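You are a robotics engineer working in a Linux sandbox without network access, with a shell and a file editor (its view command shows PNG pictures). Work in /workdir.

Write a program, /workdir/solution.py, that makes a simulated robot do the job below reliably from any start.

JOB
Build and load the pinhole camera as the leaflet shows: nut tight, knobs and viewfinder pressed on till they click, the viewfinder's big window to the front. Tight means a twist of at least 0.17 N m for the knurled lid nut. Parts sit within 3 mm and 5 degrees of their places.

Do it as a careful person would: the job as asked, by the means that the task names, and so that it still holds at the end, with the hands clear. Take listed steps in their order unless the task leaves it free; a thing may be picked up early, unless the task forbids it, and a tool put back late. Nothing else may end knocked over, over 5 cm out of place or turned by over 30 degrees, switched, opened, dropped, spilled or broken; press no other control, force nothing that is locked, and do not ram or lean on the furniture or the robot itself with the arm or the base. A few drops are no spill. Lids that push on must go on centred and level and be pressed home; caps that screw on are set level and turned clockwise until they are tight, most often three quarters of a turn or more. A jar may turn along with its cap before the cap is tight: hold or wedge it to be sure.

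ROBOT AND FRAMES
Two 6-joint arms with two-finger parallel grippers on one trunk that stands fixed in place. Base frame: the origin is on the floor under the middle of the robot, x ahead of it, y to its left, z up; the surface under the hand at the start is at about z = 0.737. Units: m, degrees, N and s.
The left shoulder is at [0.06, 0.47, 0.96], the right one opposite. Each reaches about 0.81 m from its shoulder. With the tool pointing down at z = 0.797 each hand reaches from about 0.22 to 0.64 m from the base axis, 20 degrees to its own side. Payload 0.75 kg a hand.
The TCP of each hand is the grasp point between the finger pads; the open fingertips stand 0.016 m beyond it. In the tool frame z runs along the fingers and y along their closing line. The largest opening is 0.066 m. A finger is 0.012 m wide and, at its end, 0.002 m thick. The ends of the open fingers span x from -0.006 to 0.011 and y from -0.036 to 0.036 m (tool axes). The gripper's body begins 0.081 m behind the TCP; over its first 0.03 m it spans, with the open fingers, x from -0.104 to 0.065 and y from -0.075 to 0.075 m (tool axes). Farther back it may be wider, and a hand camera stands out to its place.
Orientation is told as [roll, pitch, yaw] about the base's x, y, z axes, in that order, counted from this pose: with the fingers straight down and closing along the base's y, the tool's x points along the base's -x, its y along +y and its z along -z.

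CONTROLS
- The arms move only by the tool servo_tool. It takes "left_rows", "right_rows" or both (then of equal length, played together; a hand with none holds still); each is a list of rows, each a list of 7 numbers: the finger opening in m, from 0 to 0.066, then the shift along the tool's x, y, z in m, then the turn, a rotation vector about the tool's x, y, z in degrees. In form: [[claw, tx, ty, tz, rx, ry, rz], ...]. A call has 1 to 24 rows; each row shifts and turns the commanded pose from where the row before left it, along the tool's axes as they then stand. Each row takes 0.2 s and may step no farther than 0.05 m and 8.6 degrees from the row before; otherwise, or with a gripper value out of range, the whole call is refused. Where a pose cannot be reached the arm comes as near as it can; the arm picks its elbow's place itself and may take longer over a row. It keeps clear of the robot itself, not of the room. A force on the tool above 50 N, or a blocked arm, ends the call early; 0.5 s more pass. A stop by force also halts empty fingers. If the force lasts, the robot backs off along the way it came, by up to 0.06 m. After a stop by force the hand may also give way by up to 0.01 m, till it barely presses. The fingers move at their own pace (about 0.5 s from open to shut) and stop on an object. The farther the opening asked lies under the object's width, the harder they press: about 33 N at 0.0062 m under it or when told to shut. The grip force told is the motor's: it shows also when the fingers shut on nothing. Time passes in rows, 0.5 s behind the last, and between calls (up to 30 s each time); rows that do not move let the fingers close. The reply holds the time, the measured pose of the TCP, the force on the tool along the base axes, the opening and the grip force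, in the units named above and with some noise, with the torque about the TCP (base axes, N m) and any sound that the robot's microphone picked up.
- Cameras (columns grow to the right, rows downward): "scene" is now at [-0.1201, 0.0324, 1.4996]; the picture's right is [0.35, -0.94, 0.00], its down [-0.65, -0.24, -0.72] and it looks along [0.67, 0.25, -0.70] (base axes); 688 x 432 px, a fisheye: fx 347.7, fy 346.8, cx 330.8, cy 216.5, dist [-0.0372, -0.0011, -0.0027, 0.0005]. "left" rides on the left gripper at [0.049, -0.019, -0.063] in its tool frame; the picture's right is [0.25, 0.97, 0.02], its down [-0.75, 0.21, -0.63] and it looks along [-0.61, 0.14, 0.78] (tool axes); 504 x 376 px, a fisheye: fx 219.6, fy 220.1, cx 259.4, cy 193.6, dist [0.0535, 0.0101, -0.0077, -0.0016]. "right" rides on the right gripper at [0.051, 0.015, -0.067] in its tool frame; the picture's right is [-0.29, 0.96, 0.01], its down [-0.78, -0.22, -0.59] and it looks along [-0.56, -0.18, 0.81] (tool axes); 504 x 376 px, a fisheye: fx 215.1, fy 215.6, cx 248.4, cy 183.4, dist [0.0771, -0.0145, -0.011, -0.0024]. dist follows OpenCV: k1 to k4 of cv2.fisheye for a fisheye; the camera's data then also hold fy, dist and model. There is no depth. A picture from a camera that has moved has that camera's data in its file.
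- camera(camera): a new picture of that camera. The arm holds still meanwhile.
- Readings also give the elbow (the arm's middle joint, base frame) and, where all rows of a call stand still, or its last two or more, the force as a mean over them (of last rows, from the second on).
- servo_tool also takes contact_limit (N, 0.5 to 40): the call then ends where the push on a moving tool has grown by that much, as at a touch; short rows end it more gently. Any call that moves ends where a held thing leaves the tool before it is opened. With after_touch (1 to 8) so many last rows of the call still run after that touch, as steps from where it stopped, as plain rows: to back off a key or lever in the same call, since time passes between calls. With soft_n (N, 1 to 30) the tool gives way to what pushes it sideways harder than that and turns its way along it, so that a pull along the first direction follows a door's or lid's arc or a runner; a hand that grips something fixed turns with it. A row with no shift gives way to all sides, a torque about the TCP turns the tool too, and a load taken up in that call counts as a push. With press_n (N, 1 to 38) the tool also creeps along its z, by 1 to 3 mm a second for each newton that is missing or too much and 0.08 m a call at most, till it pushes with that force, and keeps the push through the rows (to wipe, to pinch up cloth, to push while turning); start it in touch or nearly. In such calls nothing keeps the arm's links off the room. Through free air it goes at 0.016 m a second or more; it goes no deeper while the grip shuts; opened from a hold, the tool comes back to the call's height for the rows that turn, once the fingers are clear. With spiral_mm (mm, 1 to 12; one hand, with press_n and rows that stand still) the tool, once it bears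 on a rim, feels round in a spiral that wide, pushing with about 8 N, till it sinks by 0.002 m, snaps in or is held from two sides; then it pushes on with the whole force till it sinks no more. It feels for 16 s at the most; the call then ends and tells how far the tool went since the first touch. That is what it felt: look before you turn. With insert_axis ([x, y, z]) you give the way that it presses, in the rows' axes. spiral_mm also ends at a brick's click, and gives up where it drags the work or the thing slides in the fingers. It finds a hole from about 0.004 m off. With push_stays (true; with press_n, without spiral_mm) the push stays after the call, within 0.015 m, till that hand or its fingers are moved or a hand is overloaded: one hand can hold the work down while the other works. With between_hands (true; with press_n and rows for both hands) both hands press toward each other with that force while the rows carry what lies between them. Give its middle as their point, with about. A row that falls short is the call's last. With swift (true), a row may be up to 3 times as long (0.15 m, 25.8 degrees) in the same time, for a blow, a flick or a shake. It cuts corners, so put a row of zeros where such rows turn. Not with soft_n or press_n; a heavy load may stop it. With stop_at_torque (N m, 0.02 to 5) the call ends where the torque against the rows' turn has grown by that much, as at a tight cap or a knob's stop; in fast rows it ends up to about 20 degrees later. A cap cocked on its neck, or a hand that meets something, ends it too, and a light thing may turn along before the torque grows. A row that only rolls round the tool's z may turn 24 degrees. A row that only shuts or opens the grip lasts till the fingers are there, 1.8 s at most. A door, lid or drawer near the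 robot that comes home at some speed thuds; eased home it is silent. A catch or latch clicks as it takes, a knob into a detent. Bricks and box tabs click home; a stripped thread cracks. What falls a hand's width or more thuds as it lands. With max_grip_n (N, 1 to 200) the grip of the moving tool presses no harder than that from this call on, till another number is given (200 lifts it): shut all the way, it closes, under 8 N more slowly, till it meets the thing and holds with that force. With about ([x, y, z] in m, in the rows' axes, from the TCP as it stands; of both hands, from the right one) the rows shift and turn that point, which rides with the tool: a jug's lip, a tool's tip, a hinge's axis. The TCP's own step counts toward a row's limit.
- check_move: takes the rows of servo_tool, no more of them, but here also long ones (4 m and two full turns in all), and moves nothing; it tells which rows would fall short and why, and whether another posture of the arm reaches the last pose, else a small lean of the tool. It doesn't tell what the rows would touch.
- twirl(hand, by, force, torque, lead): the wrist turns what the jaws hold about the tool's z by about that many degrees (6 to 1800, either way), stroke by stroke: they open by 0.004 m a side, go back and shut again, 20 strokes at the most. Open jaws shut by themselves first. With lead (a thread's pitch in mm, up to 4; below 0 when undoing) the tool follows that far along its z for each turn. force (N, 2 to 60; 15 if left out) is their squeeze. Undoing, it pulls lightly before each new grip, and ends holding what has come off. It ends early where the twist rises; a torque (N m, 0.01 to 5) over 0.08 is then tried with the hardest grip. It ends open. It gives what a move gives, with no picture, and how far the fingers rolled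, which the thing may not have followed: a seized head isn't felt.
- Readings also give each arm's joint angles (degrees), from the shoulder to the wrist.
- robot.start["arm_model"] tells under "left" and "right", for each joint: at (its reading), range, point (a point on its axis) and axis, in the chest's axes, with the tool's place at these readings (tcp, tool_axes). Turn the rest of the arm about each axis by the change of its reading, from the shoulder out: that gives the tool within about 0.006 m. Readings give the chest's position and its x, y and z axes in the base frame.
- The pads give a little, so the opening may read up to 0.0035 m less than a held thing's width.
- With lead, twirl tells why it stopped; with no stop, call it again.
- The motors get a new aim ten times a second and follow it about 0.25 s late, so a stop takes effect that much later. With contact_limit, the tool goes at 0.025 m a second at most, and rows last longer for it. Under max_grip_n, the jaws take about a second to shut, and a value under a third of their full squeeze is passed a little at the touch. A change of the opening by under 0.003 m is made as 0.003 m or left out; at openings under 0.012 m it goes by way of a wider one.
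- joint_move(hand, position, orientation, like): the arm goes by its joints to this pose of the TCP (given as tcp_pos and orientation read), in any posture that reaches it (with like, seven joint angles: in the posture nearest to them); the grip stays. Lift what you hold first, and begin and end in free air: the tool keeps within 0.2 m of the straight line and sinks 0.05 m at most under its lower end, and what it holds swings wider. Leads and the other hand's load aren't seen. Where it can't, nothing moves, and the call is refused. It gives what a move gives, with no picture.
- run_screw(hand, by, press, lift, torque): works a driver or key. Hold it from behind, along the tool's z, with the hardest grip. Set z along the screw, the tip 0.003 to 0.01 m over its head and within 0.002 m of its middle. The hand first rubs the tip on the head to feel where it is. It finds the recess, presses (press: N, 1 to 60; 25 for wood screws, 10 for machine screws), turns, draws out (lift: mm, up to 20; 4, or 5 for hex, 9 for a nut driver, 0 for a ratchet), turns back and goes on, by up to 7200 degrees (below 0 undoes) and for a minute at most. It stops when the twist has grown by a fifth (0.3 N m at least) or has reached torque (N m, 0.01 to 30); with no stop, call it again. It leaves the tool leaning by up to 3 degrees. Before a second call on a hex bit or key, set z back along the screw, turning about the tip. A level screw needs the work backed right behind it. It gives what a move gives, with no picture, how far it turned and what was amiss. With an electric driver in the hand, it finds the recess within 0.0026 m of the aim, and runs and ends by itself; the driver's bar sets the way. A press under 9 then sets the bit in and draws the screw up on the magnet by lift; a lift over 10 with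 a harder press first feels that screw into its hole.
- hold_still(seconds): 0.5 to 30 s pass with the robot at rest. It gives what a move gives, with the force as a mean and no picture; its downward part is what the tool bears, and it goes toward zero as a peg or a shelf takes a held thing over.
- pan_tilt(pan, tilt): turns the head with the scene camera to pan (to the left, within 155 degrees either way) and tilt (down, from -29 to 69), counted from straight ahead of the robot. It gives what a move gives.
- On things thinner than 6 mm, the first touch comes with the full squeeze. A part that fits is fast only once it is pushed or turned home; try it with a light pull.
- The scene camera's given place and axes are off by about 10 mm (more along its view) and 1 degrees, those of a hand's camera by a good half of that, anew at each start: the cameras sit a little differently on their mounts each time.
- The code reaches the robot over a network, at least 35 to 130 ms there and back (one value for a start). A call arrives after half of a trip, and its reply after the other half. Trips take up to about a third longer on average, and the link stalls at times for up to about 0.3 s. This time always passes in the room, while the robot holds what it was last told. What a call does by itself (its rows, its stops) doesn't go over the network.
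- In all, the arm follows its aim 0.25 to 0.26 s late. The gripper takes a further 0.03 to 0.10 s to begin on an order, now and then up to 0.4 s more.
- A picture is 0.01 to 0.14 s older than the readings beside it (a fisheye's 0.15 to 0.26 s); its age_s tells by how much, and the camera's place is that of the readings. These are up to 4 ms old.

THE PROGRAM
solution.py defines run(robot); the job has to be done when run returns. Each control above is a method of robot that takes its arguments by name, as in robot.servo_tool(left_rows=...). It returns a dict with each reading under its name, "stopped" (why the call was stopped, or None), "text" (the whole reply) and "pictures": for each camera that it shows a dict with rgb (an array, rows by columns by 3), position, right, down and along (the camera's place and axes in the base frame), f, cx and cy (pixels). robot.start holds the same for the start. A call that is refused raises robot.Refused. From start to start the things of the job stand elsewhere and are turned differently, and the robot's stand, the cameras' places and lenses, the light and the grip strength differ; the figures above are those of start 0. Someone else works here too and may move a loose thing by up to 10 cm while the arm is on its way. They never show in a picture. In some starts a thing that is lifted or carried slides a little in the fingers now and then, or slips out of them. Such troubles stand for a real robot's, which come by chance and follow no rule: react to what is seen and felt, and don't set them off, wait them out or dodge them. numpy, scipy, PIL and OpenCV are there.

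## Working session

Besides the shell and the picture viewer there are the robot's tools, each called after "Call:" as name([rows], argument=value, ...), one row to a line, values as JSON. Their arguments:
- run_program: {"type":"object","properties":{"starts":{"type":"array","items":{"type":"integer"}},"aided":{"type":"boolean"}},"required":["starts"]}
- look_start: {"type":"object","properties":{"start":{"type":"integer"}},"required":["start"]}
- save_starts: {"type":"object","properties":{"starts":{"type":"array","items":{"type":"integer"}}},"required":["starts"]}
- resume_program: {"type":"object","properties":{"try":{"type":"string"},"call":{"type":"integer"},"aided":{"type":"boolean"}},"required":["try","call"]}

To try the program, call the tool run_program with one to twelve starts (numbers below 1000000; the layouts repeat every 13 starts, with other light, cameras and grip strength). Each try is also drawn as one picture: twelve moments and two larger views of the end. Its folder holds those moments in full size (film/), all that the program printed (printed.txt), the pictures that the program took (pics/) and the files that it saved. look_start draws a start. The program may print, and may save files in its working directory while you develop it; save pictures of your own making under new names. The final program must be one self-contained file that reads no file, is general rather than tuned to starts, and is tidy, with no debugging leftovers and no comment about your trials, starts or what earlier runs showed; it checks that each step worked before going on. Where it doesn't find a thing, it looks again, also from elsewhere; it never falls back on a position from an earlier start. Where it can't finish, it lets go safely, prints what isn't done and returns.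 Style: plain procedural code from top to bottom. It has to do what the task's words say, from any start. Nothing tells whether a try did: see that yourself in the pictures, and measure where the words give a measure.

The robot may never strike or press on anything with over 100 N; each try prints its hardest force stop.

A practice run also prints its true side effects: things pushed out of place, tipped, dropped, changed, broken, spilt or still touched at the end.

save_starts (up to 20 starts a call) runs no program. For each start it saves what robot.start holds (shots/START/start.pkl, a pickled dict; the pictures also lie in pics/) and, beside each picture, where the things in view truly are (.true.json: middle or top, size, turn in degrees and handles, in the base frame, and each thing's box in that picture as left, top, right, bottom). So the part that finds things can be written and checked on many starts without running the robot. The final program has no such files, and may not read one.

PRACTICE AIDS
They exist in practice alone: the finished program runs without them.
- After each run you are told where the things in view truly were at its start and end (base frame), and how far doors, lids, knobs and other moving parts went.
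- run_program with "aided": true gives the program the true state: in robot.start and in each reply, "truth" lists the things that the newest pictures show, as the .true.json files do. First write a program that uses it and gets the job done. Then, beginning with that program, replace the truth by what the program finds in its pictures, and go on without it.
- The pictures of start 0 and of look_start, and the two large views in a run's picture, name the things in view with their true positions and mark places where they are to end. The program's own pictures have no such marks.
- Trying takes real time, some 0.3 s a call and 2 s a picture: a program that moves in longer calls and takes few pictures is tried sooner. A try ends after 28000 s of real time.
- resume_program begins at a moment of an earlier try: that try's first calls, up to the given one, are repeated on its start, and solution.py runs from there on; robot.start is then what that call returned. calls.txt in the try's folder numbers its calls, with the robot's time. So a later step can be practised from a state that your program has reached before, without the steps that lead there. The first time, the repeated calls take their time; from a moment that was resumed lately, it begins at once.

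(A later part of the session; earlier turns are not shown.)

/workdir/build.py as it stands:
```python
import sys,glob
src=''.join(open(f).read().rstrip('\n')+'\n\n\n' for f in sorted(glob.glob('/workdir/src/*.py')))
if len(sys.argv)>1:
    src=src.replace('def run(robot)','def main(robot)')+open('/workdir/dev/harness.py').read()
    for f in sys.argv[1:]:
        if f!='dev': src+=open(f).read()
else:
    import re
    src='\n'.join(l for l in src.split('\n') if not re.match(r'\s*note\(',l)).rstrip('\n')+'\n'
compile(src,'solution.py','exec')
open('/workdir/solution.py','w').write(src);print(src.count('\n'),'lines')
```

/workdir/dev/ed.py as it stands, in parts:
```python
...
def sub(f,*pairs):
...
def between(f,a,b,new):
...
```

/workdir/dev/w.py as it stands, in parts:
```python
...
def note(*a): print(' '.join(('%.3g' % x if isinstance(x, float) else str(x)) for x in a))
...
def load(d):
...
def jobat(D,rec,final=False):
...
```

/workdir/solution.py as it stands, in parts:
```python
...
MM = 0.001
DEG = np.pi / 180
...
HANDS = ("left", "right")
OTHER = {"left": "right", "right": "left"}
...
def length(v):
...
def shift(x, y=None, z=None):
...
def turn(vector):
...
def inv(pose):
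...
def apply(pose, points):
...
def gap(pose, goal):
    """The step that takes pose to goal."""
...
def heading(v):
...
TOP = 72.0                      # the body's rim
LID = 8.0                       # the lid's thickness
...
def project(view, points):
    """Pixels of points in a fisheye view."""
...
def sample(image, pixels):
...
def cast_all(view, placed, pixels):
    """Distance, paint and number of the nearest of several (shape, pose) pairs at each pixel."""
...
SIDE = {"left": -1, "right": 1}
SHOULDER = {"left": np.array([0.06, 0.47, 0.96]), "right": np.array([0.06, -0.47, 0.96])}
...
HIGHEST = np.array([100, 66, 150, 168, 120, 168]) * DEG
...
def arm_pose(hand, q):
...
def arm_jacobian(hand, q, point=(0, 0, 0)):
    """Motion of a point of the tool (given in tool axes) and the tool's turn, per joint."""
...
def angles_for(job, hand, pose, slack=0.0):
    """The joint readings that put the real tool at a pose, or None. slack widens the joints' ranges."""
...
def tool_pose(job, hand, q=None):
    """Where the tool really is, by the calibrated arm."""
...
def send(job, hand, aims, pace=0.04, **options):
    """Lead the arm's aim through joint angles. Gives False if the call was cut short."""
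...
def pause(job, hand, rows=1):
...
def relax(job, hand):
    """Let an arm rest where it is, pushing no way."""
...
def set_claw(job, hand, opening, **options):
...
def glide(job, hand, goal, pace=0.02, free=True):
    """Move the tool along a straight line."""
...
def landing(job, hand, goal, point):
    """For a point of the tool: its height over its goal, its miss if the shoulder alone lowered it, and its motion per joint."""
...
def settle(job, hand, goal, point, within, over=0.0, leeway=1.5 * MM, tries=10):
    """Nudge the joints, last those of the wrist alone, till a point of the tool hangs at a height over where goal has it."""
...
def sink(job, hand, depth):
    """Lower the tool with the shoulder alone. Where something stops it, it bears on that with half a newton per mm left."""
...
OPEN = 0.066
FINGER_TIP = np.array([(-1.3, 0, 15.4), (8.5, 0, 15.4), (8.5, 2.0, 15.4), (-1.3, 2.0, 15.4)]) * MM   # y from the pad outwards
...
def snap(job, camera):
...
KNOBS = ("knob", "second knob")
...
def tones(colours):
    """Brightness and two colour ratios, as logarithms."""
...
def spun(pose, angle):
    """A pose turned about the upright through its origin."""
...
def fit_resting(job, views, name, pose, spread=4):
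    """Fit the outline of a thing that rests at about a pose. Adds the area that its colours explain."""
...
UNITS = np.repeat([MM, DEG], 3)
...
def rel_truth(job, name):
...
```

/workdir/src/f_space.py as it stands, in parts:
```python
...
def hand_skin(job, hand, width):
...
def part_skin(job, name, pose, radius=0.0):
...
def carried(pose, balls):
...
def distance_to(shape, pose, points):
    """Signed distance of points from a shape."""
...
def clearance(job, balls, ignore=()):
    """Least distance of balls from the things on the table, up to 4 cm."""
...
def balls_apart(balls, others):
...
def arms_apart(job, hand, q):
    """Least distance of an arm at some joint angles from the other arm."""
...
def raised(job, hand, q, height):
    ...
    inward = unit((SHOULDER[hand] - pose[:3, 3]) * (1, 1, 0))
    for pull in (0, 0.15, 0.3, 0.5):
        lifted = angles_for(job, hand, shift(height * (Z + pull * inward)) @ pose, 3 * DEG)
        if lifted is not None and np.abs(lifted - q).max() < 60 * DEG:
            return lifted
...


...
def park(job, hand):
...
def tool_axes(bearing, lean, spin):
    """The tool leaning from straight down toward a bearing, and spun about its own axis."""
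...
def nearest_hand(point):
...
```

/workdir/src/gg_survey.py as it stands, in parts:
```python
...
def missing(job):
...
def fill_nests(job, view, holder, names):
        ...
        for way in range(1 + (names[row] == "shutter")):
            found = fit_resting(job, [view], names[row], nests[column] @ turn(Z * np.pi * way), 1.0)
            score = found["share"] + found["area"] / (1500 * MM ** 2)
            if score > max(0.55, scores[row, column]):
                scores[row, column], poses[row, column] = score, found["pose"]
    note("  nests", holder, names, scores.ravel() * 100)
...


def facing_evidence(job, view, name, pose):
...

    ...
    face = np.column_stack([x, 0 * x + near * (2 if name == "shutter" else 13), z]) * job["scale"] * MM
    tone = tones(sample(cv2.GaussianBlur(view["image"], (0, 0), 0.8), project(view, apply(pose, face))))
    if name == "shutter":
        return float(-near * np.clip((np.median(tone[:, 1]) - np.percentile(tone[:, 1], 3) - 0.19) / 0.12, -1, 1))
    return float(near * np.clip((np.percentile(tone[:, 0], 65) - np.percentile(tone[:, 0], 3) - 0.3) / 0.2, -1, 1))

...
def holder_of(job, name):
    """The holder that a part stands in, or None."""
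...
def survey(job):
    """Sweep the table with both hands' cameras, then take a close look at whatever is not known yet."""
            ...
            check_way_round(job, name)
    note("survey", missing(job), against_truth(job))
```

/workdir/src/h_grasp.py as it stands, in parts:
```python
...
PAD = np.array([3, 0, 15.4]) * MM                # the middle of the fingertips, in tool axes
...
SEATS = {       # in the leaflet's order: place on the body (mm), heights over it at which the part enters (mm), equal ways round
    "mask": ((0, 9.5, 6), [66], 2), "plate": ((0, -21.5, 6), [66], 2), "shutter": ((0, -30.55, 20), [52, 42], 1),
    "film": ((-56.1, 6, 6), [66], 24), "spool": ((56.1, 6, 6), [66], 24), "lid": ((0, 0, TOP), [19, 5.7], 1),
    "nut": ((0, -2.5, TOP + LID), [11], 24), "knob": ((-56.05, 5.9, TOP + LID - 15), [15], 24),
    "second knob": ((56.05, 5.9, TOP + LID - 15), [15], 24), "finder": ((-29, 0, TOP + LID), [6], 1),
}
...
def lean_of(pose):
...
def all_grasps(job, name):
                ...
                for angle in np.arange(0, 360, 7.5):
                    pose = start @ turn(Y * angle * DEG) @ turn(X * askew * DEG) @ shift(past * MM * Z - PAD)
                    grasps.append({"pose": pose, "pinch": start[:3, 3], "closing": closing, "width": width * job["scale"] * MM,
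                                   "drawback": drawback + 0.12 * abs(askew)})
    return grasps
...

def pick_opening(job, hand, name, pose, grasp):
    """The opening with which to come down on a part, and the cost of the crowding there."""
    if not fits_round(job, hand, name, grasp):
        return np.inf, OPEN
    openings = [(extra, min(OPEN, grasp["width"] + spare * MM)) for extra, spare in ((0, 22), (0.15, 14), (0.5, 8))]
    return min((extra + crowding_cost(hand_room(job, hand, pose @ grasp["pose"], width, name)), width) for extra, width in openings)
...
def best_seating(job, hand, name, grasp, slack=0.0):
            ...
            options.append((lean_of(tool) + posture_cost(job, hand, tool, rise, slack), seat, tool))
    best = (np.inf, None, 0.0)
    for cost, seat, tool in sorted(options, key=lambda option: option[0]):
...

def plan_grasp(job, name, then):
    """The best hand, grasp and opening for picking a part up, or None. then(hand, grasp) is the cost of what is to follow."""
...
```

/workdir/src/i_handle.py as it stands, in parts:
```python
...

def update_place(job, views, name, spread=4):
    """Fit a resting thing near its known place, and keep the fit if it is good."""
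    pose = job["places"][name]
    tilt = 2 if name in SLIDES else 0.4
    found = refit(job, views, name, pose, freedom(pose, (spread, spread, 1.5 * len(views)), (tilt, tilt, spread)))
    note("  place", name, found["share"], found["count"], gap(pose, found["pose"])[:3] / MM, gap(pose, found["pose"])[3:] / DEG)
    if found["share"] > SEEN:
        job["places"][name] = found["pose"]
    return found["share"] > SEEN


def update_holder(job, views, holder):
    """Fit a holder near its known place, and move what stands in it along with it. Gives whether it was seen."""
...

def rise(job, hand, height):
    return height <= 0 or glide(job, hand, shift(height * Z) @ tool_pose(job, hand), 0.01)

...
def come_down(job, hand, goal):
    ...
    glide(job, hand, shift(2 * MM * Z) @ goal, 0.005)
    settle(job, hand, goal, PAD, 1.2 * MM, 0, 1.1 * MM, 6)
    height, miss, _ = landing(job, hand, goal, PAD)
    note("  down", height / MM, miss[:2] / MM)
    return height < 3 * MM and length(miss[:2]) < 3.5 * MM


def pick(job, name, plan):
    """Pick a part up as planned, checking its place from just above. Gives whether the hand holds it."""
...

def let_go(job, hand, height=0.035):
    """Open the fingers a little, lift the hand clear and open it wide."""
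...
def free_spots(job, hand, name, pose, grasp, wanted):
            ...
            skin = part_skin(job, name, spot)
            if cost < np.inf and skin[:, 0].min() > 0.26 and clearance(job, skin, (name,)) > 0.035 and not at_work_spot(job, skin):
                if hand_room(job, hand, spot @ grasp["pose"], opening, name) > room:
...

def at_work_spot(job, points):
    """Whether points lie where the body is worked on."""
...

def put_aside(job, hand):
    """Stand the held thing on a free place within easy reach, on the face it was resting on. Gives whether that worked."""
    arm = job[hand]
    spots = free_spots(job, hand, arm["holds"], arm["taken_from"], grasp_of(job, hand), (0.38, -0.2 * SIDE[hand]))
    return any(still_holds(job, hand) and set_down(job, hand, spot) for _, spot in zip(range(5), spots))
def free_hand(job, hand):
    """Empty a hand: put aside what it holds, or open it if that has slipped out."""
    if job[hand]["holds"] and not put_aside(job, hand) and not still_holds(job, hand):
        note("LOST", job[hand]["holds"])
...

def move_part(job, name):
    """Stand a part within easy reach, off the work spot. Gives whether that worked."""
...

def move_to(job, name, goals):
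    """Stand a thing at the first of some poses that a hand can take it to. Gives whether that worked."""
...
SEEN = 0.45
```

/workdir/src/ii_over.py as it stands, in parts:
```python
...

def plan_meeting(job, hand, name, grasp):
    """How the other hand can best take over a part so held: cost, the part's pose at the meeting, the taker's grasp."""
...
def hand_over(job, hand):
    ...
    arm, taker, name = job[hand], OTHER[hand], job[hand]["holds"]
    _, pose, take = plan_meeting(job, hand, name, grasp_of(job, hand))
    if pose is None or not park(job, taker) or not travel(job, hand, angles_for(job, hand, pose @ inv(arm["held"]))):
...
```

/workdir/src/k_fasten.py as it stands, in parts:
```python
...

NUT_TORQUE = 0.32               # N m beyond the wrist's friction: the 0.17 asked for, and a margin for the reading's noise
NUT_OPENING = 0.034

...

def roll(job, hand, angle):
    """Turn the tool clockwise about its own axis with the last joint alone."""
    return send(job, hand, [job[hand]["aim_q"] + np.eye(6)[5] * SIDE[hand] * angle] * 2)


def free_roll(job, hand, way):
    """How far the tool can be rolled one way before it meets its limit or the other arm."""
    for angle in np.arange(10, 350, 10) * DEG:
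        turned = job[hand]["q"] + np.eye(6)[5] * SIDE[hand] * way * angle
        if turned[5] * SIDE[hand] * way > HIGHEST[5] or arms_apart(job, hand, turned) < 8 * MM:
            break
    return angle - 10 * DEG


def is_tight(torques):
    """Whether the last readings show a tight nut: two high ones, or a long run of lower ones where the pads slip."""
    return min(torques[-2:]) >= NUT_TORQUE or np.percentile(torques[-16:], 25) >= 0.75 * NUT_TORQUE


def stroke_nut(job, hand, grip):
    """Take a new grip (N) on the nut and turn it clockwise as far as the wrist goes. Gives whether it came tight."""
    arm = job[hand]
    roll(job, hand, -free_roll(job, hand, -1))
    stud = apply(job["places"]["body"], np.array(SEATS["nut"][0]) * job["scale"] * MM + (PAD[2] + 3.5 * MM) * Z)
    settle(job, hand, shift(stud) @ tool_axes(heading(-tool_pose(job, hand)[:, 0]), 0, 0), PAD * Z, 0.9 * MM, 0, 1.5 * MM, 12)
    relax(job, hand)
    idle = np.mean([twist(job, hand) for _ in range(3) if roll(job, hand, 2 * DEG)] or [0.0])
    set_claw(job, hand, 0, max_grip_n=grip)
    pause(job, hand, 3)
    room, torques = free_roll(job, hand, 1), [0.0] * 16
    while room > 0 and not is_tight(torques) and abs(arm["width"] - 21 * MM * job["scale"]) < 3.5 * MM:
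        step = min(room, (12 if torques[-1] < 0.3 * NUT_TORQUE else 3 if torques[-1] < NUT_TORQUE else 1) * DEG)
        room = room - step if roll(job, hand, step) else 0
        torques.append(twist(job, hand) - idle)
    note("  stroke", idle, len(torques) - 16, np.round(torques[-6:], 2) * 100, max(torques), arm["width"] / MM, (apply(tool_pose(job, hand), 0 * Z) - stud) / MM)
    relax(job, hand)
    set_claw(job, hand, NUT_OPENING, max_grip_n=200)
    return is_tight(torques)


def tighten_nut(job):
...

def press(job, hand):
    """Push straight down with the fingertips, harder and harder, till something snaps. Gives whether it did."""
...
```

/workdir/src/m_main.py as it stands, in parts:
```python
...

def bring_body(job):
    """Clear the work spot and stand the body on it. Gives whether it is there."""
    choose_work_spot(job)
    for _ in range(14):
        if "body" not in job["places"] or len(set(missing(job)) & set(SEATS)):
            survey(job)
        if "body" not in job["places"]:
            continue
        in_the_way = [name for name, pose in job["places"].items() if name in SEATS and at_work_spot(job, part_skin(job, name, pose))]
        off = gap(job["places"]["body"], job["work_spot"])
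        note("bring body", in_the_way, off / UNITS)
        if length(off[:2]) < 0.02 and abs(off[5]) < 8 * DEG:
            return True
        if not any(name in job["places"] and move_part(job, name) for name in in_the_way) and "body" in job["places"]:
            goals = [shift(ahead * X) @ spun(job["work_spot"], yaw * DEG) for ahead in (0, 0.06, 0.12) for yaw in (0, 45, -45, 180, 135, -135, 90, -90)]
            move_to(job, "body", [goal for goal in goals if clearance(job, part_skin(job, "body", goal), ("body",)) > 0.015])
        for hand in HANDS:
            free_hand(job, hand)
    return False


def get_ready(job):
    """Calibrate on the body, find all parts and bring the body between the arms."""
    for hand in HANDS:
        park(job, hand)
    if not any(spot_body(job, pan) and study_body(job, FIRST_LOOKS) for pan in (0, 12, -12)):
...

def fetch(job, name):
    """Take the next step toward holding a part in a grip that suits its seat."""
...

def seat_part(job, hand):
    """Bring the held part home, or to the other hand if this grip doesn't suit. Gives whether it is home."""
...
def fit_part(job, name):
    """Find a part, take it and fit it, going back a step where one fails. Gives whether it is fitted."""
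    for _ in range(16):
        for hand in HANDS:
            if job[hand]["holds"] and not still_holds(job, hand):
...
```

```bash
cd /workdir && cat > /tmp/e.py <<'E'
exec(open('/workdir/dev/ed.py').read())
# way round
sub('src/gg_survey.py','- 0.19) / 0.12','- 0.22) / 0.12','- 0.3) / 0.2,','- 0.38) / 0.2,',
'''    tone = tones(sample(cv2.GaussianBlur(view["image"], (0, 0), 0.8), project(view, apply(pose, face))))
''','''    pixels = project(view, apply(pose, face))
    nearest = cast_all(view, surroundings(job, name), pixels)[0].min()
    if sample(view["free"], pixels).min() < 0.5 or nearest < length(apply(pose, face[0]) - view["pose"][:3, 3]) - 0.01:
        return 0.0
    tone = tones(sample(cv2.GaussianBlur(view["image"], (0, 0), 0.8), pixels))
''','''            found = fit_resting(job, [view], names[row], nests[column] @ turn(Z * np.pi * way), 1.0)
''','''            pose = nests[column] @ turn(Z * np.pi * way)
            found = fit_resting(job, [view], names[row], pose, 1.0)
''','= score, found["pose"]','= score, pose')
# handling
between('src/i_handle.py','def update_place','def update_holder','''def update_place(job, views, name, spread=4):
    """Fit a resting thing near its known place. Gives whether it is there. A part in a holder keeps the place of its nest."""
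    pose = job["places"][name]
    found = refit(job, views, name, pose, freedom(pose, (spread, spread, 1.5 * len(views)), (0.4, 0.4, spread)))
    note("  place", name, found["share"], found["count"], gap(pose, found["pose"])[:3] / MM, gap(pose, found["pose"])[3:] / DEG)
    if found["share"] > SEEN and not holder_of(job, name):
        job["places"][name] = found["pose"]
    return found["share"] > SEEN


''')
between('src/i_handle.py','def pick(','def let_go','''def holder_came_along(job, hand, holder):
    """Whether a holder hangs on the part that is being drawn out of it."""
    view, pose = snap(job, hand), job["places"][holder]
    nest = apply(inv(pose), job[hand]["taken_from"][:3, 3])
    step = (tool_pose(job, hand) @ job[hand]["held"] - job[hand]["taken_from"])[:3, 3]
    lifted = shift(step) @ pose
    resting = refit(job, [view], holder, pose, freedom(pose, (4, 4, 0.2), (0.1, 0.1, 4)))
    hanging = refit(job, [view], holder, lifted, freedom(lifted, (2, 2, 0.5), (5, 5, 3), nest), 0.75, 12)
    note("  came along", resting["share"], resting["count"], hanging["share"], (apply(hanging["pose"], nest) - apply(pose, nest))[2] / MM)
    return hanging["share"] > max(0.6, resting["share"] + 0.15) and (apply(hanging["pose"], nest) - apply(pose, nest))[2] > 0.6 * step[2]


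def pick(job, name, plan):
    """Pick a part up as planned, checking its place from just above. Gives whether the hand holds it."""
    hand, holder = plan["hand"], holder_of(job, name)
    park(job, OTHER[hand])
    views = look_twice(job, hand, angles_for(job, hand, shift(0.03 * Z) @ job["places"][name] @ plan["pose"]))
    if not views or holder and not update_holder(job, views, holder) or not update_place(job, views, name):
        forget(job, name)
        return False
    pose = job["places"][name]
    goal = shift(tips_too_low(job, pose @ plan["pose"], plan["opening"]) * Z) @ pose @ plan["pose"]
    set_claw(job, hand, plan["opening"])
    if come_down(job, hand, goal) and close_on(job, hand, name, plan, pose):
        rise(job, hand, 0.012 if name == "body" else 0.022, 0.004)
        if not (holder and still_holds(job, hand) and holder_came_along(job, hand, holder)):
            return still_holds(job, hand)
        glide(job, hand, goal, 0.004, free=False)
        job[hand]["holds"], job["places"][name] = None, pose
    set_claw(job, hand, plan["opening"])
    rise(job, hand, 0.03)
    set_claw(job, hand, OPEN)
    return False


''')
sub('src/i_handle.py','def rise(job, hand, height):','def rise(job, hand, height, pace=0.01):','tool_pose(job, hand), 0.01)','tool_pose(job, hand), pace)',
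'1.1 * MM, 6)','1.1 * MM, 10)','return height < 3 * MM and','return abs(height) < 3 * MM and',
'''def put_aside(job, hand):
    """Stand the held thing on a free place within easy reach, on the face it was resting on. Gives whether that worked."""''','''def put_aside(job, hand, toward):
    """Stand the held thing on a free place toward one arm, on the face it was resting on. Gives whether that worked."""''',
'-0.2 * SIDE[hand]','-0.2 * SIDE[toward]','not put_aside(job, hand) and','not put_aside(job, hand, hand) and')
between('src/i_handle.py','def move_part','def move_to','''def move_part(job, name, plan, toward):
    """Pick a part up and stand it within easy reach of one arm, off the work spot. Gives whether that worked."""
    note("move", name, plan["hand"], float(plan["cost"]), lean_of(job["places"][name] @ plan["pose"]) / DEG, toward)
    return pick(job, name, plan) and put_aside(job, plan["hand"], toward)


''')
sub('src/h_grasp.py','def plan_grasp(job, name, then):','def plan_grasp(job, name, then=lambda hand, grasp: 0.0):',
'''                    pose = start @ turn(Y * angle * DEG) @ turn(X * askew * DEG) @ shift(past * MM * Z - PAD)
''','''                    pose = start @ turn(Y * angle * DEG) @ turn(X * askew * DEG)
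                    pose = pose @ shift(past * MM * Z - PAD + 6 * MM * pose[2, 0] * X * (name == "lid"))   # flat: use the lower corner
''',
'''def pick_opening(''','''def tips_too_low(job, tool, opening):
    """By how much the fingertips of a tool at a pose would reach into the table."""
    tips = FINGER_TIP + Y * opening / 2
    return max(0.0, job["table"] + MM - apply(tool, np.vstack([tips, tips * (1, -1, 1)]))[:, 2].min())


def pick_opening(''',
'''    if not fits_round(job, hand, name, grasp):
        return np.inf, OPEN
''','''    lift = tips_too_low(job, pose @ grasp["pose"], min(OPEN, grasp["width"] + 14 * MM))
    if lift > 3 * MM or not fits_round(job, hand, name, grasp):
        return np.inf, OPEN
''','openings = [(extra, min(OPEN','openings = [(extra + 200 * lift, min(OPEN')
sub('src/f_space.py','''(0, 0.15, 0.3, 0.5):''','''(0, 0.15, 0.3, 0.5, 0.8):''','''        if lifted is not None and np.abs(lifted - q).max() < 60 * DEG:''','''        if lifted is not None and np.abs(lifted - q).max() < 60 * DEG and lifted[2] > min(q[2] - 2 * DEG, 42 * DEG):''')
# hand-over
between('src/ii_over.py','def plan_meeting','    best = (np.inf','''def top_grasps(job, hand, name):
    """The grasps from about straight above with which a hand can seat a part, the most upright ones only."""
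    for lean in (0, 7.5 * DEG, 15 * DEG):
        takes = [take for take in all_grasps(job, name) if abs(lean_of(take["pose"]) - lean) < 0.1 * DEG]
        takes = [take for take in takes if fits_round(job, hand, name, take) and seating_cost(job, hand, name, take) < np.inf]
        if takes:
            break
    return takes


def plan_meeting(job, hand, name, grasp, takes):
    """With which of some grasps the other hand can best take over a part so held: cost, the part's pose, that grasp."""
    taker = OTHER[hand]
    giver = carried(grasp["pose"], hand_skin(job, hand, grasp["width"] + 2 * MM))
    takes = [(min(0.012, balls_apart(giver, carried(take["pose"], hand_skin(job, taker, take["width"] + 2 * MM)))), take) for take in takes]
    takes = [(room, take) for room, take in takes if room > 2.5 * MM]
''')
sub('src/ii_over.py','plan_meeting(job, hand, name, grasp_of(job, hand))','plan_meeting(job, hand, name, grasp_of(job, hand), top_grasps(job, taker, name))')
between('src/m_main.py','def bring_body','def get_ready','''def bring_body(job):
    """Clear the work spot and stand the body on it, turning it in stages if need be. Gives whether it is there."""
    for attempt in range(16):
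        if "body" in missing(job) or attempt and len(missing(job)) > job["not_found"]:
            survey(job)
        if "body" in missing(job):
            continue
        choose_work_spot(job)
        off = gap(job["places"]["body"], job["work_spot"])
        in_the_way = [name for name, pose in job["places"].items() if name in SEATS and at_work_spot(job, part_skin(job, name, pose))]
        plans = [(name, plan) for name in in_the_way for plan in [plan_grasp(job, name)] if plan]
        note("bring body", in_the_way, off / UNITS)
        if plans:
            move_part(job, *plans[0], plans[0][1]["hand"])
        elif length(off[:2]) < 0.02 and abs(off[5]) < 8 * DEG:
            return True
        else:
            goals = [shift(ahead * X) @ spun(job["work_spot"], yaw * DEG) for ahead in (0, 0.06, 0.12) for yaw in (0, 45, -45, 180, 135, -135, 90, -90)]
            move_to(job, "body", [goal for goal in goals if not crowded(job, "body", goal)])
        for hand in HANDS:
            free_hand(job, hand)
    return False


''')
sub('src/i_handle.py','def at_work_spot','''def crowded(job, name, pose, room=0.015):
    """Whether a thing at a pose would lie too near, or on top of, another."""
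    others = np.array([other[:3, 3] + 5 * MM * Z for key, other in job["places"].items() if key != name])
    return min(clearance(job, part_skin(job, name, pose), (name,)), distance_to(job["shapes"][name], pose, others).min()) < room


def at_work_spot''','clearance(job, skin, (name,)) > 0.035 and not at_work_spot(job, skin)','not crowded(job, name, spot, 0.035) and not at_work_spot(job, skin)')
sub('src/gg_survey.py','''    note("survey",''','''    job["not_found"] = len(missing(job))
    note("survey",''')
between('src/m_main.py','def fetch','def seat_part','''def is_upright(job, name):
    up = job["places"][name][2, 2]
    return (abs(up) if name == "nut" else up) > 0.9


def suits(job, hand, name):
    """Whether a part's seat lies about as near to one arm as to the other, or nearer."""
    seat = apply(job["places"]["body"], np.array(SEATS[name][0]) * job["scale"] * MM)
    return length(seat - SHOULDER[hand]) < length(seat - SHOULDER[OTHER[hand]]) + 0.03


def fetch(job, name):
    """Take the next step toward holding a part in a grip that suits its seat."""
    plan = plan_grasp(job, name, lambda hand, grasp: seating_cost(job, hand, name, grasp))
    if not plan and (holder_of(job, name) or not is_upright(job, name)):
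        takes = {hand: top_grasps(job, OTHER[hand], name) for hand in HANDS}
        plan = plan_grasp(job, name, lambda hand, grasp: 0 if plan_meeting(job, hand, name, grasp, takes[hand])[0] < np.inf else np.inf)
    if plan:
        note("fetch", name, plan["hand"], float(plan["cost"]), lean_of(job["places"][name] @ plan["pose"]) / DEG)
        return pick(job, name, plan)
    plan = not holder_of(job, name) and plan_grasp(job, name)
    if not plan:
        return forget(job, name)
    fitter = plan["hand"] if is_upright(job, name) else OTHER[plan["hand"]]
    return move_part(job, name, plan, plan["hand"] if suits(job, fitter, name) else OTHER[plan["hand"]])


def assign_knobs(job):
    """The knobs are alike: give one that must be passed across, to turn it over, the seat on the taking hand's side."""
    if all(name in job["places"] for name in KNOBS):
        lying = [name for name in KNOBS if not is_upright(job, name)]
        if len(lying) == 1 and suits(job, nearest_hand(job["places"][lying[0]][:3, 3]), lying[0]):
            job["places"].update(zip(KNOBS, [job["places"][name] for name in KNOBS[::-1]]))


''')
sub('src/m_main.py','''is fitted."""
''','''is fitted."""
    assign_knobs(job)
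''')
# nut
between('src/k_fasten.py','NUT_TORQUE =','NUT_OPENING','''NUT_TORQUE = 0.2                # N m beyond the wrist's friction, in three readings running: the 0.17 asked for and a margin
''')
between('src/k_fasten.py','def roll(','def press(','''def roll(job, hand, angle):
    """Turn the tool clockwise about the middle of its pads, with the wrist alone."""
    arm = job[hand]
    q, step = arm["aim_q"] + arm["offsets"], np.eye(6)[5] * SIDE[hand] * angle
    drift = apply(arm_pose(hand, q), PAD) - apply(arm_pose(hand, q + step), PAD)
    step[3:5] = np.linalg.lstsq(arm_jacobian(hand, q + step, PAD)[:2, 3:5], drift[:2], rcond=0.1)[0]
    return send(job, hand, [arm["aim_q"] + step] * 2)


def free_roll(job, hand, way):
    """How far the tool can be rolled one way before it meets its limit or the other arm."""
    least = min(10 * MM, arms_apart(job, hand, job[hand]["q"]) - 2 * MM)
    for angle in np.arange(10, 350, 10) * DEG:
        turned = job[hand]["q"] + np.eye(6)[5] * SIDE[hand] * way * angle
        if turned[5] * SIDE[hand] * way > HIGHEST[5] or arms_apart(job, hand, turned) < least:
            break
    return angle - 10 * DEG


def has_nut(job, hand):
    return abs(job[hand]["width"] - 20.5 * MM * job["scale"]) < 2.8 * MM


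def grip_nut(job, hand, level):
    """Roll the open hand back and take a new grip on the nut, with the fingertips at a height. Gives whether it has it."""
    roll(job, hand, -free_roll(job, hand, -1))
    pause(job, hand, 2)
    update_place(job, [snap(job, hand)], "body", 2)
    stud = apply(job["places"]["body"], np.array(SEATS["nut"][0]) * job["scale"] * MM)
    goal = shift(*stud[:2], level) @ tool_axes(heading(-tool_pose(job, hand)[:, 0]), 0, 0) @ shift(-PAD)
    settle(job, hand, goal, PAD, 0.9 * MM, 0, 1.2 * MM, 14)
    height, miss, _ = landing(job, hand, goal, PAD)
    note("  nut grip", height / MM, miss[:2] / MM)
    if abs(height) < 2.2 * MM and length(miss[:2]) < 2.5 * MM:
        relax(job, hand)
        set_claw(job, hand, 0)
        pause(job, hand, 2)
    return has_nut(job, hand)


def turn_nut(job, hand, idle):
    """Turn the held nut clockwise till the twist rises or the wrist is at its end. Gives the angle, and the lasting twist."""
    room, turned, twists = free_roll(job, hand, 1), 0.0, [0.0] * 4
    while turned < room and has_nut(job, hand) and min(twists[-3:]) < 1.3 * NUT_TORQUE and min(twists[-5:]) < NUT_TORQUE:
        step = (1 if twists[-1] > 1.3 * NUT_TORQUE else 3 if twists[-1] > 0.5 * NUT_TORQUE or len(twists) < 6 else 9) * DEG
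        if not roll(job, hand, min(step, room - turned + DEG)):
            break
        turned += step
        twists.append(twist(job, hand) - idle)
    note("  stroke", idle, turned / DEG, np.round(twists[-7:], 2) * 100, max(twists), job[hand]["width"] / MM)
    return turned, float(ndimage.minimum_filter(twists, 3, mode="constant").max())


def screw_down(job, hand):
    """From around the nut, screw it down stroke by stroke till two grips running find it tight. Gives whether they did."""
    rub_free = 4.8 * MM
    sink(job, hand, 12 * MM)
    level = apply(tool_pose(job, hand), PAD)[2] + rub_free
    note("  lid felt", apply(inv(job["places"]["body"]) @ tool_pose(job, hand), PAD)[2] / MM - (TOP + LID) * job["scale"])
    sink(job, hand, -rub_free)
    roll(job, hand, -min(40 * DEG, free_roll(job, hand, -1)))
    idle = float(np.clip(np.mean([twist(job, hand) * roll(job, hand, 3 * DEG) for _ in range(10)][2:]), 0, 0.1))
    found_tight = 0
    for _ in range(14):
        if grip_nut(job, hand, level):
            turned, lasting = turn_nut(job, hand, idle)
            found_tight = found_tight * (turned < 45 * DEG) + (lasting > NUT_TORQUE)
        relax(job, hand)
        lost = job[hand]["width"] < 0.012
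        set_claw(job, hand, NUT_OPENING)
        if lost or found_tight == 2:
            break
    return found_tight == 2


def tighten_nut(job):
    """Hold the body with one hand and screw the nut down with the other. Gives whether it is tight."""
    hand, helper = "right", "left"
    on_stud = shift(np.array(SEATS["nut"][0]) * job["scale"] * MM + 6 * MM * Z) @ tool_axes(0, 0, 90 * DEG) @ shift(-PAD)
    park(job, helper)
    views = look_twice(job, hand, angles_for(job, hand, shift(0.03 * Z) @ job["places"]["body"] @ on_stud))
    if not views or not update_place(job, views, "body"):
        return False
    tight = False
    if steady_body(job, helper) and update_place(job, [snap(job, hand)], "body"):
        set_claw(job, hand, NUT_OPENING)
        tight = come_down(job, hand, job["places"]["body"] @ on_stud) and screw_down(job, hand)
        rise(job, hand, 0.03)
        set_claw(job, hand, OPEN)
    leave_body(job, helper)
    note("TIGHT", tight, rel_truth(job, "nut"))
    return tight


''')
sub('s',"        elif w[1] in('fetch'","        elif w[1]=='TIGHT': out.append('TIGHT:%s,z%s'%(w[2][0],(re.findall(r'(\\S+) *\\]',l) or [''])[0]))\n        elif w[1] in('fetch'","""' '.join(w[3:])[:80])""","""('LEFT' if 'left the tool' in l else 'FORCE' if 'its limit' in l else ' '.join(w[3:])[:80]))""")
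E
python3 /tmp/e.py; python3 build.py dev; python3 -m pyflakes solution.py 2>&1 | head; cat > /tmp/t.py <<'E'
exec(open('/workdir/dev/w.py').read())
pick=lambda job,name,plan: print('  -> pick',name,plan['hand'],round(plan['width']/MM),plan['pinch']/MM) 
forget=lambda job,name: print('  -> FORGET',name)
for run,n,nm in(('025_0',1056,'second knob'),('025_3',705,'second knob'),('025_8',820,'second knob'),('025_11',778,'second knob'),('025_12',509,'lid'),('025_0',600,'lid'),('025_9',489,'lid'),('025_11',427,'lid'),('025_1',269,'lid')):
    D=load(run);job=jobat(D,[r for r in D['views'] if r['n']>=n][0]);t0=time.time();job['unknown_height']=0
    fetch(job,nm);print(run,round(time.time()-t0))
E
python3 /tmp/t.py
```

```text
2353 lines
python3.13: No module named pyflakes
fetch second knob right 0.0146 0.0283
  -> pick second knob right 23 [ 0.    0.   24.34]
025_0 2
fetch second knob right 0.21 0.0617
  -> pick second knob right 6 [0.   0.   7.02]
025_3 3
fetch second knob right 0.961 22.5
  -> pick second knob right 6 [0.   0.   6.96]
025_8 3
fetch second knob right 0.193 0.129
  -> pick second knob right 22 [ 0.    0.   23.04]
025_11 2
move lid right 2.96 30.1 right
  -> pick lid right 7 [-30.02   0.    11.91]
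025_12 1
move lid right 2.9 22.5 right
  -> pick lid right 7 [-30.69   0.    12.17]
025_0 1
move lid right 3.08 30.2 right
  -> pick lid right 6 [-28.02   0.    11.11]
025_9 1
move lid right 1.55 30 right
  -> pick lid right 56 [-60.1    0.     5.01]
025_11 1
fetch lid right 0.668 0.34
  -> pick lid right 56 [-27.94   0.     4.99]
025_1 0
```

```bash
cd /workdir && python3 build.py dev && wc -l solution.py src/*.py && cat dev/harness.py
```

```text
2353 lines
  2353 solution.py
    79 src/a_geom.py
    95 src/b_shapes.py
   163 src/c_vision.py
   242 src/d_arm.py
   185 src/e_look.py
   206 src/f_space.py
   156 src/g_find.py
   222 src/gg_survey.py
   154 src/h_grasp.py
   236 src/i_handle.py
    57 src/ii_over.py
   146 src/j_seat.py
   168 src/k_fasten.py
   137 src/m_main.py
  4599 total

# ================= dev harness
import pickle, time, traceback, copy
np.set_printoptions(suppress=True, linewidth=200, precision=2)
NAMES = {'pinhole camera body': 'body', 'film roll': 'film', 'empty spool': 'spool', 'frame mask': 'mask', 'pinhole plate': 'plate',
         'shutter slide': 'shutter', 'camera lid': 'lid', 'knurled lid nut': 'nut', 'winding knob': 'knob', 'viewfinder': 'finder',
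         'slide holder': 'slide holder', 'knob holder': 'knob holder', 'camera leaflet': 'leaflet'}
DEV = {'n': 0, 'views': [], 'calls': [], 'truth': {}, 'notes': [], 'tag': None, 'states': {}}

class Spy:
    def __init__(s, robot):
        s.r = robot; s.start = robot.start; s.Refused = robot.Refused; s.see(robot.start)
    def see(s, r):
        DEV['last_truth'] = r.get('truth')
        for t in r.get('truth') or []:
            n = NAMES.get(t['name'], t['name'])
            if n == 'knob':
                d = {k: length(np.array(DEV['truth'][k]['centre']) - t['centre']) if k in DEV['truth'] else 0.02 for k in ('knob', 'second knob')}
                n = min(d, key=d.get)
            DEV['truth'][n] = t
    def __getattr__(s, name):
        def call(**kw):
            r = getattr(s.r, name)(**kw); DEV['n'] += 1; s.see(r)
            DEV['calls'].append((DEV['n'], name, kw, {k: v for k, v in r.items() if k != 'pictures'}))
            odd = {k: v for k, v in r.items() if k not in s.start and 'mean force' not in k and 'joints allow' not in k and k not in ('truth', 'taken', 'stops so far')}
            if odd: note('  REPLY', name, str(odd)[:400])
            return r
        return call

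def note(*a):
    DEV['notes'].append('%d %s' % (DEV['n'], ' '.join(('%.3g' % x if isinstance(x, float) else str(x)) for x in a)))
    with open('notes.txt', 'a') as f: f.write(DEV['notes'][-1] + '\n')
    DEV['surveys'] = DEV.get('surveys', 0) + (a[0] == 'survey')
    DEV['tries'] = 0 if a[0] == 'FITTED' else DEV.get('tries', 0) + (a[0] in ('fetch', 'seat', 'move', 'bring body'))
    if a[0] != 'cpu' and (DEV['surveys'] > MOST_SURVEYS or DEV['tries'] > MOST_TRIES): raise StopRun()

MOST_SURVEYS = 4
MOST_TRIES = 11
class StopRun(Exception): pass
def light(job):
    return copy.deepcopy({k: v for k, v in job.items() if k not in ('robot', 'shapes', 'reading', 'views', 'overview', 'sightings')})

_make_view = make_view
def make_view(job, camera, picture):
    v = _make_view(job, camera, picture); v['n'] = DEV['n']
    st = light(job); st['sightings'] = list(job['sightings'])
    DEV['views'].append({'n': DEV['n'], 'camera': camera, 'tag': DEV['tag'], 'picture': {k: x for k, x in picture.items() if k != 'rgb'}, 'job': st, 'truth': DEV['last_truth']})
    return v

def true_pose(job, name, t=None):
    t = t or DEV['truth'][name]
    return shift(t['centre']) @ turn(Z * t['yaw'] * DEG) @ turn(X * (np.pi if t['tilt'] > 150 else 0)) @ shift(-job['shapes'][name]['middle'])

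def rel_truth(job, name):
    if not DEV['last_truth']: return ''
    b = DEV['truth']['body']
    B = shift(b['centre']) @ turn(Z * b['yaw'] * DEG) @ shift(np.array([0, 4, -45.5]) * MM * job['scale'])
    want = np.array(SEATS[name][0]) * MM * job['scale'] + job['shapes'][name]['middle']
    ts = [t for t in DEV['last_truth'] if NAMES.get(t['name']) == name.replace('second ', '')]
    if not ts: return 'unseen'
    t = min(ts, key=lambda t: length(apply(inv(B), t['centre']) - want))
    return 'TRUE off %s yaw %d tilt %d' % ((apply(inv(B), t['centre']) - want) / MM, (t['yaw'] - b['yaw'] + 180) % 360 - 180, t['tilt'])

def against_truth(job):
    out = []
    for n, P in job['places'].items():
        ts = [t for k, t in DEV['truth'].items() if k.replace('second ', '') == n.replace('second ', '') and n != 'leaflet']
        if not ts: continue
        c = apply(P, job['shapes'][n]['middle']); t = min(ts, key=lambda t: length(c - t['centre']))
        yaw = 0 if n in ROUND else wrap(heading(P[:, 0]) - t['yaw'] * DEG) / DEG
        if n in ('mask', 'plate') or n in NESTS: yaw = (yaw + 90) % 180 - 90
        if length(c - t['centre']) > .012 or abs(yaw) > 6: out.append('WRONG %s %d mm %d deg' % (n, length(c - t['centre']) / MM, yaw))
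    return out

def run(robot):
    t0 = time.process_time()
    try:
        main(Spy(robot))
    except StopRun:
        pass
    except Exception:
        note('CRASH', ' | '.join(l.strip() for l in traceback.format_exc().split('\n') if '^^' not in l)[-700:])
    note('cpu', time.process_time() - t0)
    pickle.dump(DEV, open('dev.pkl', 'wb'))
```

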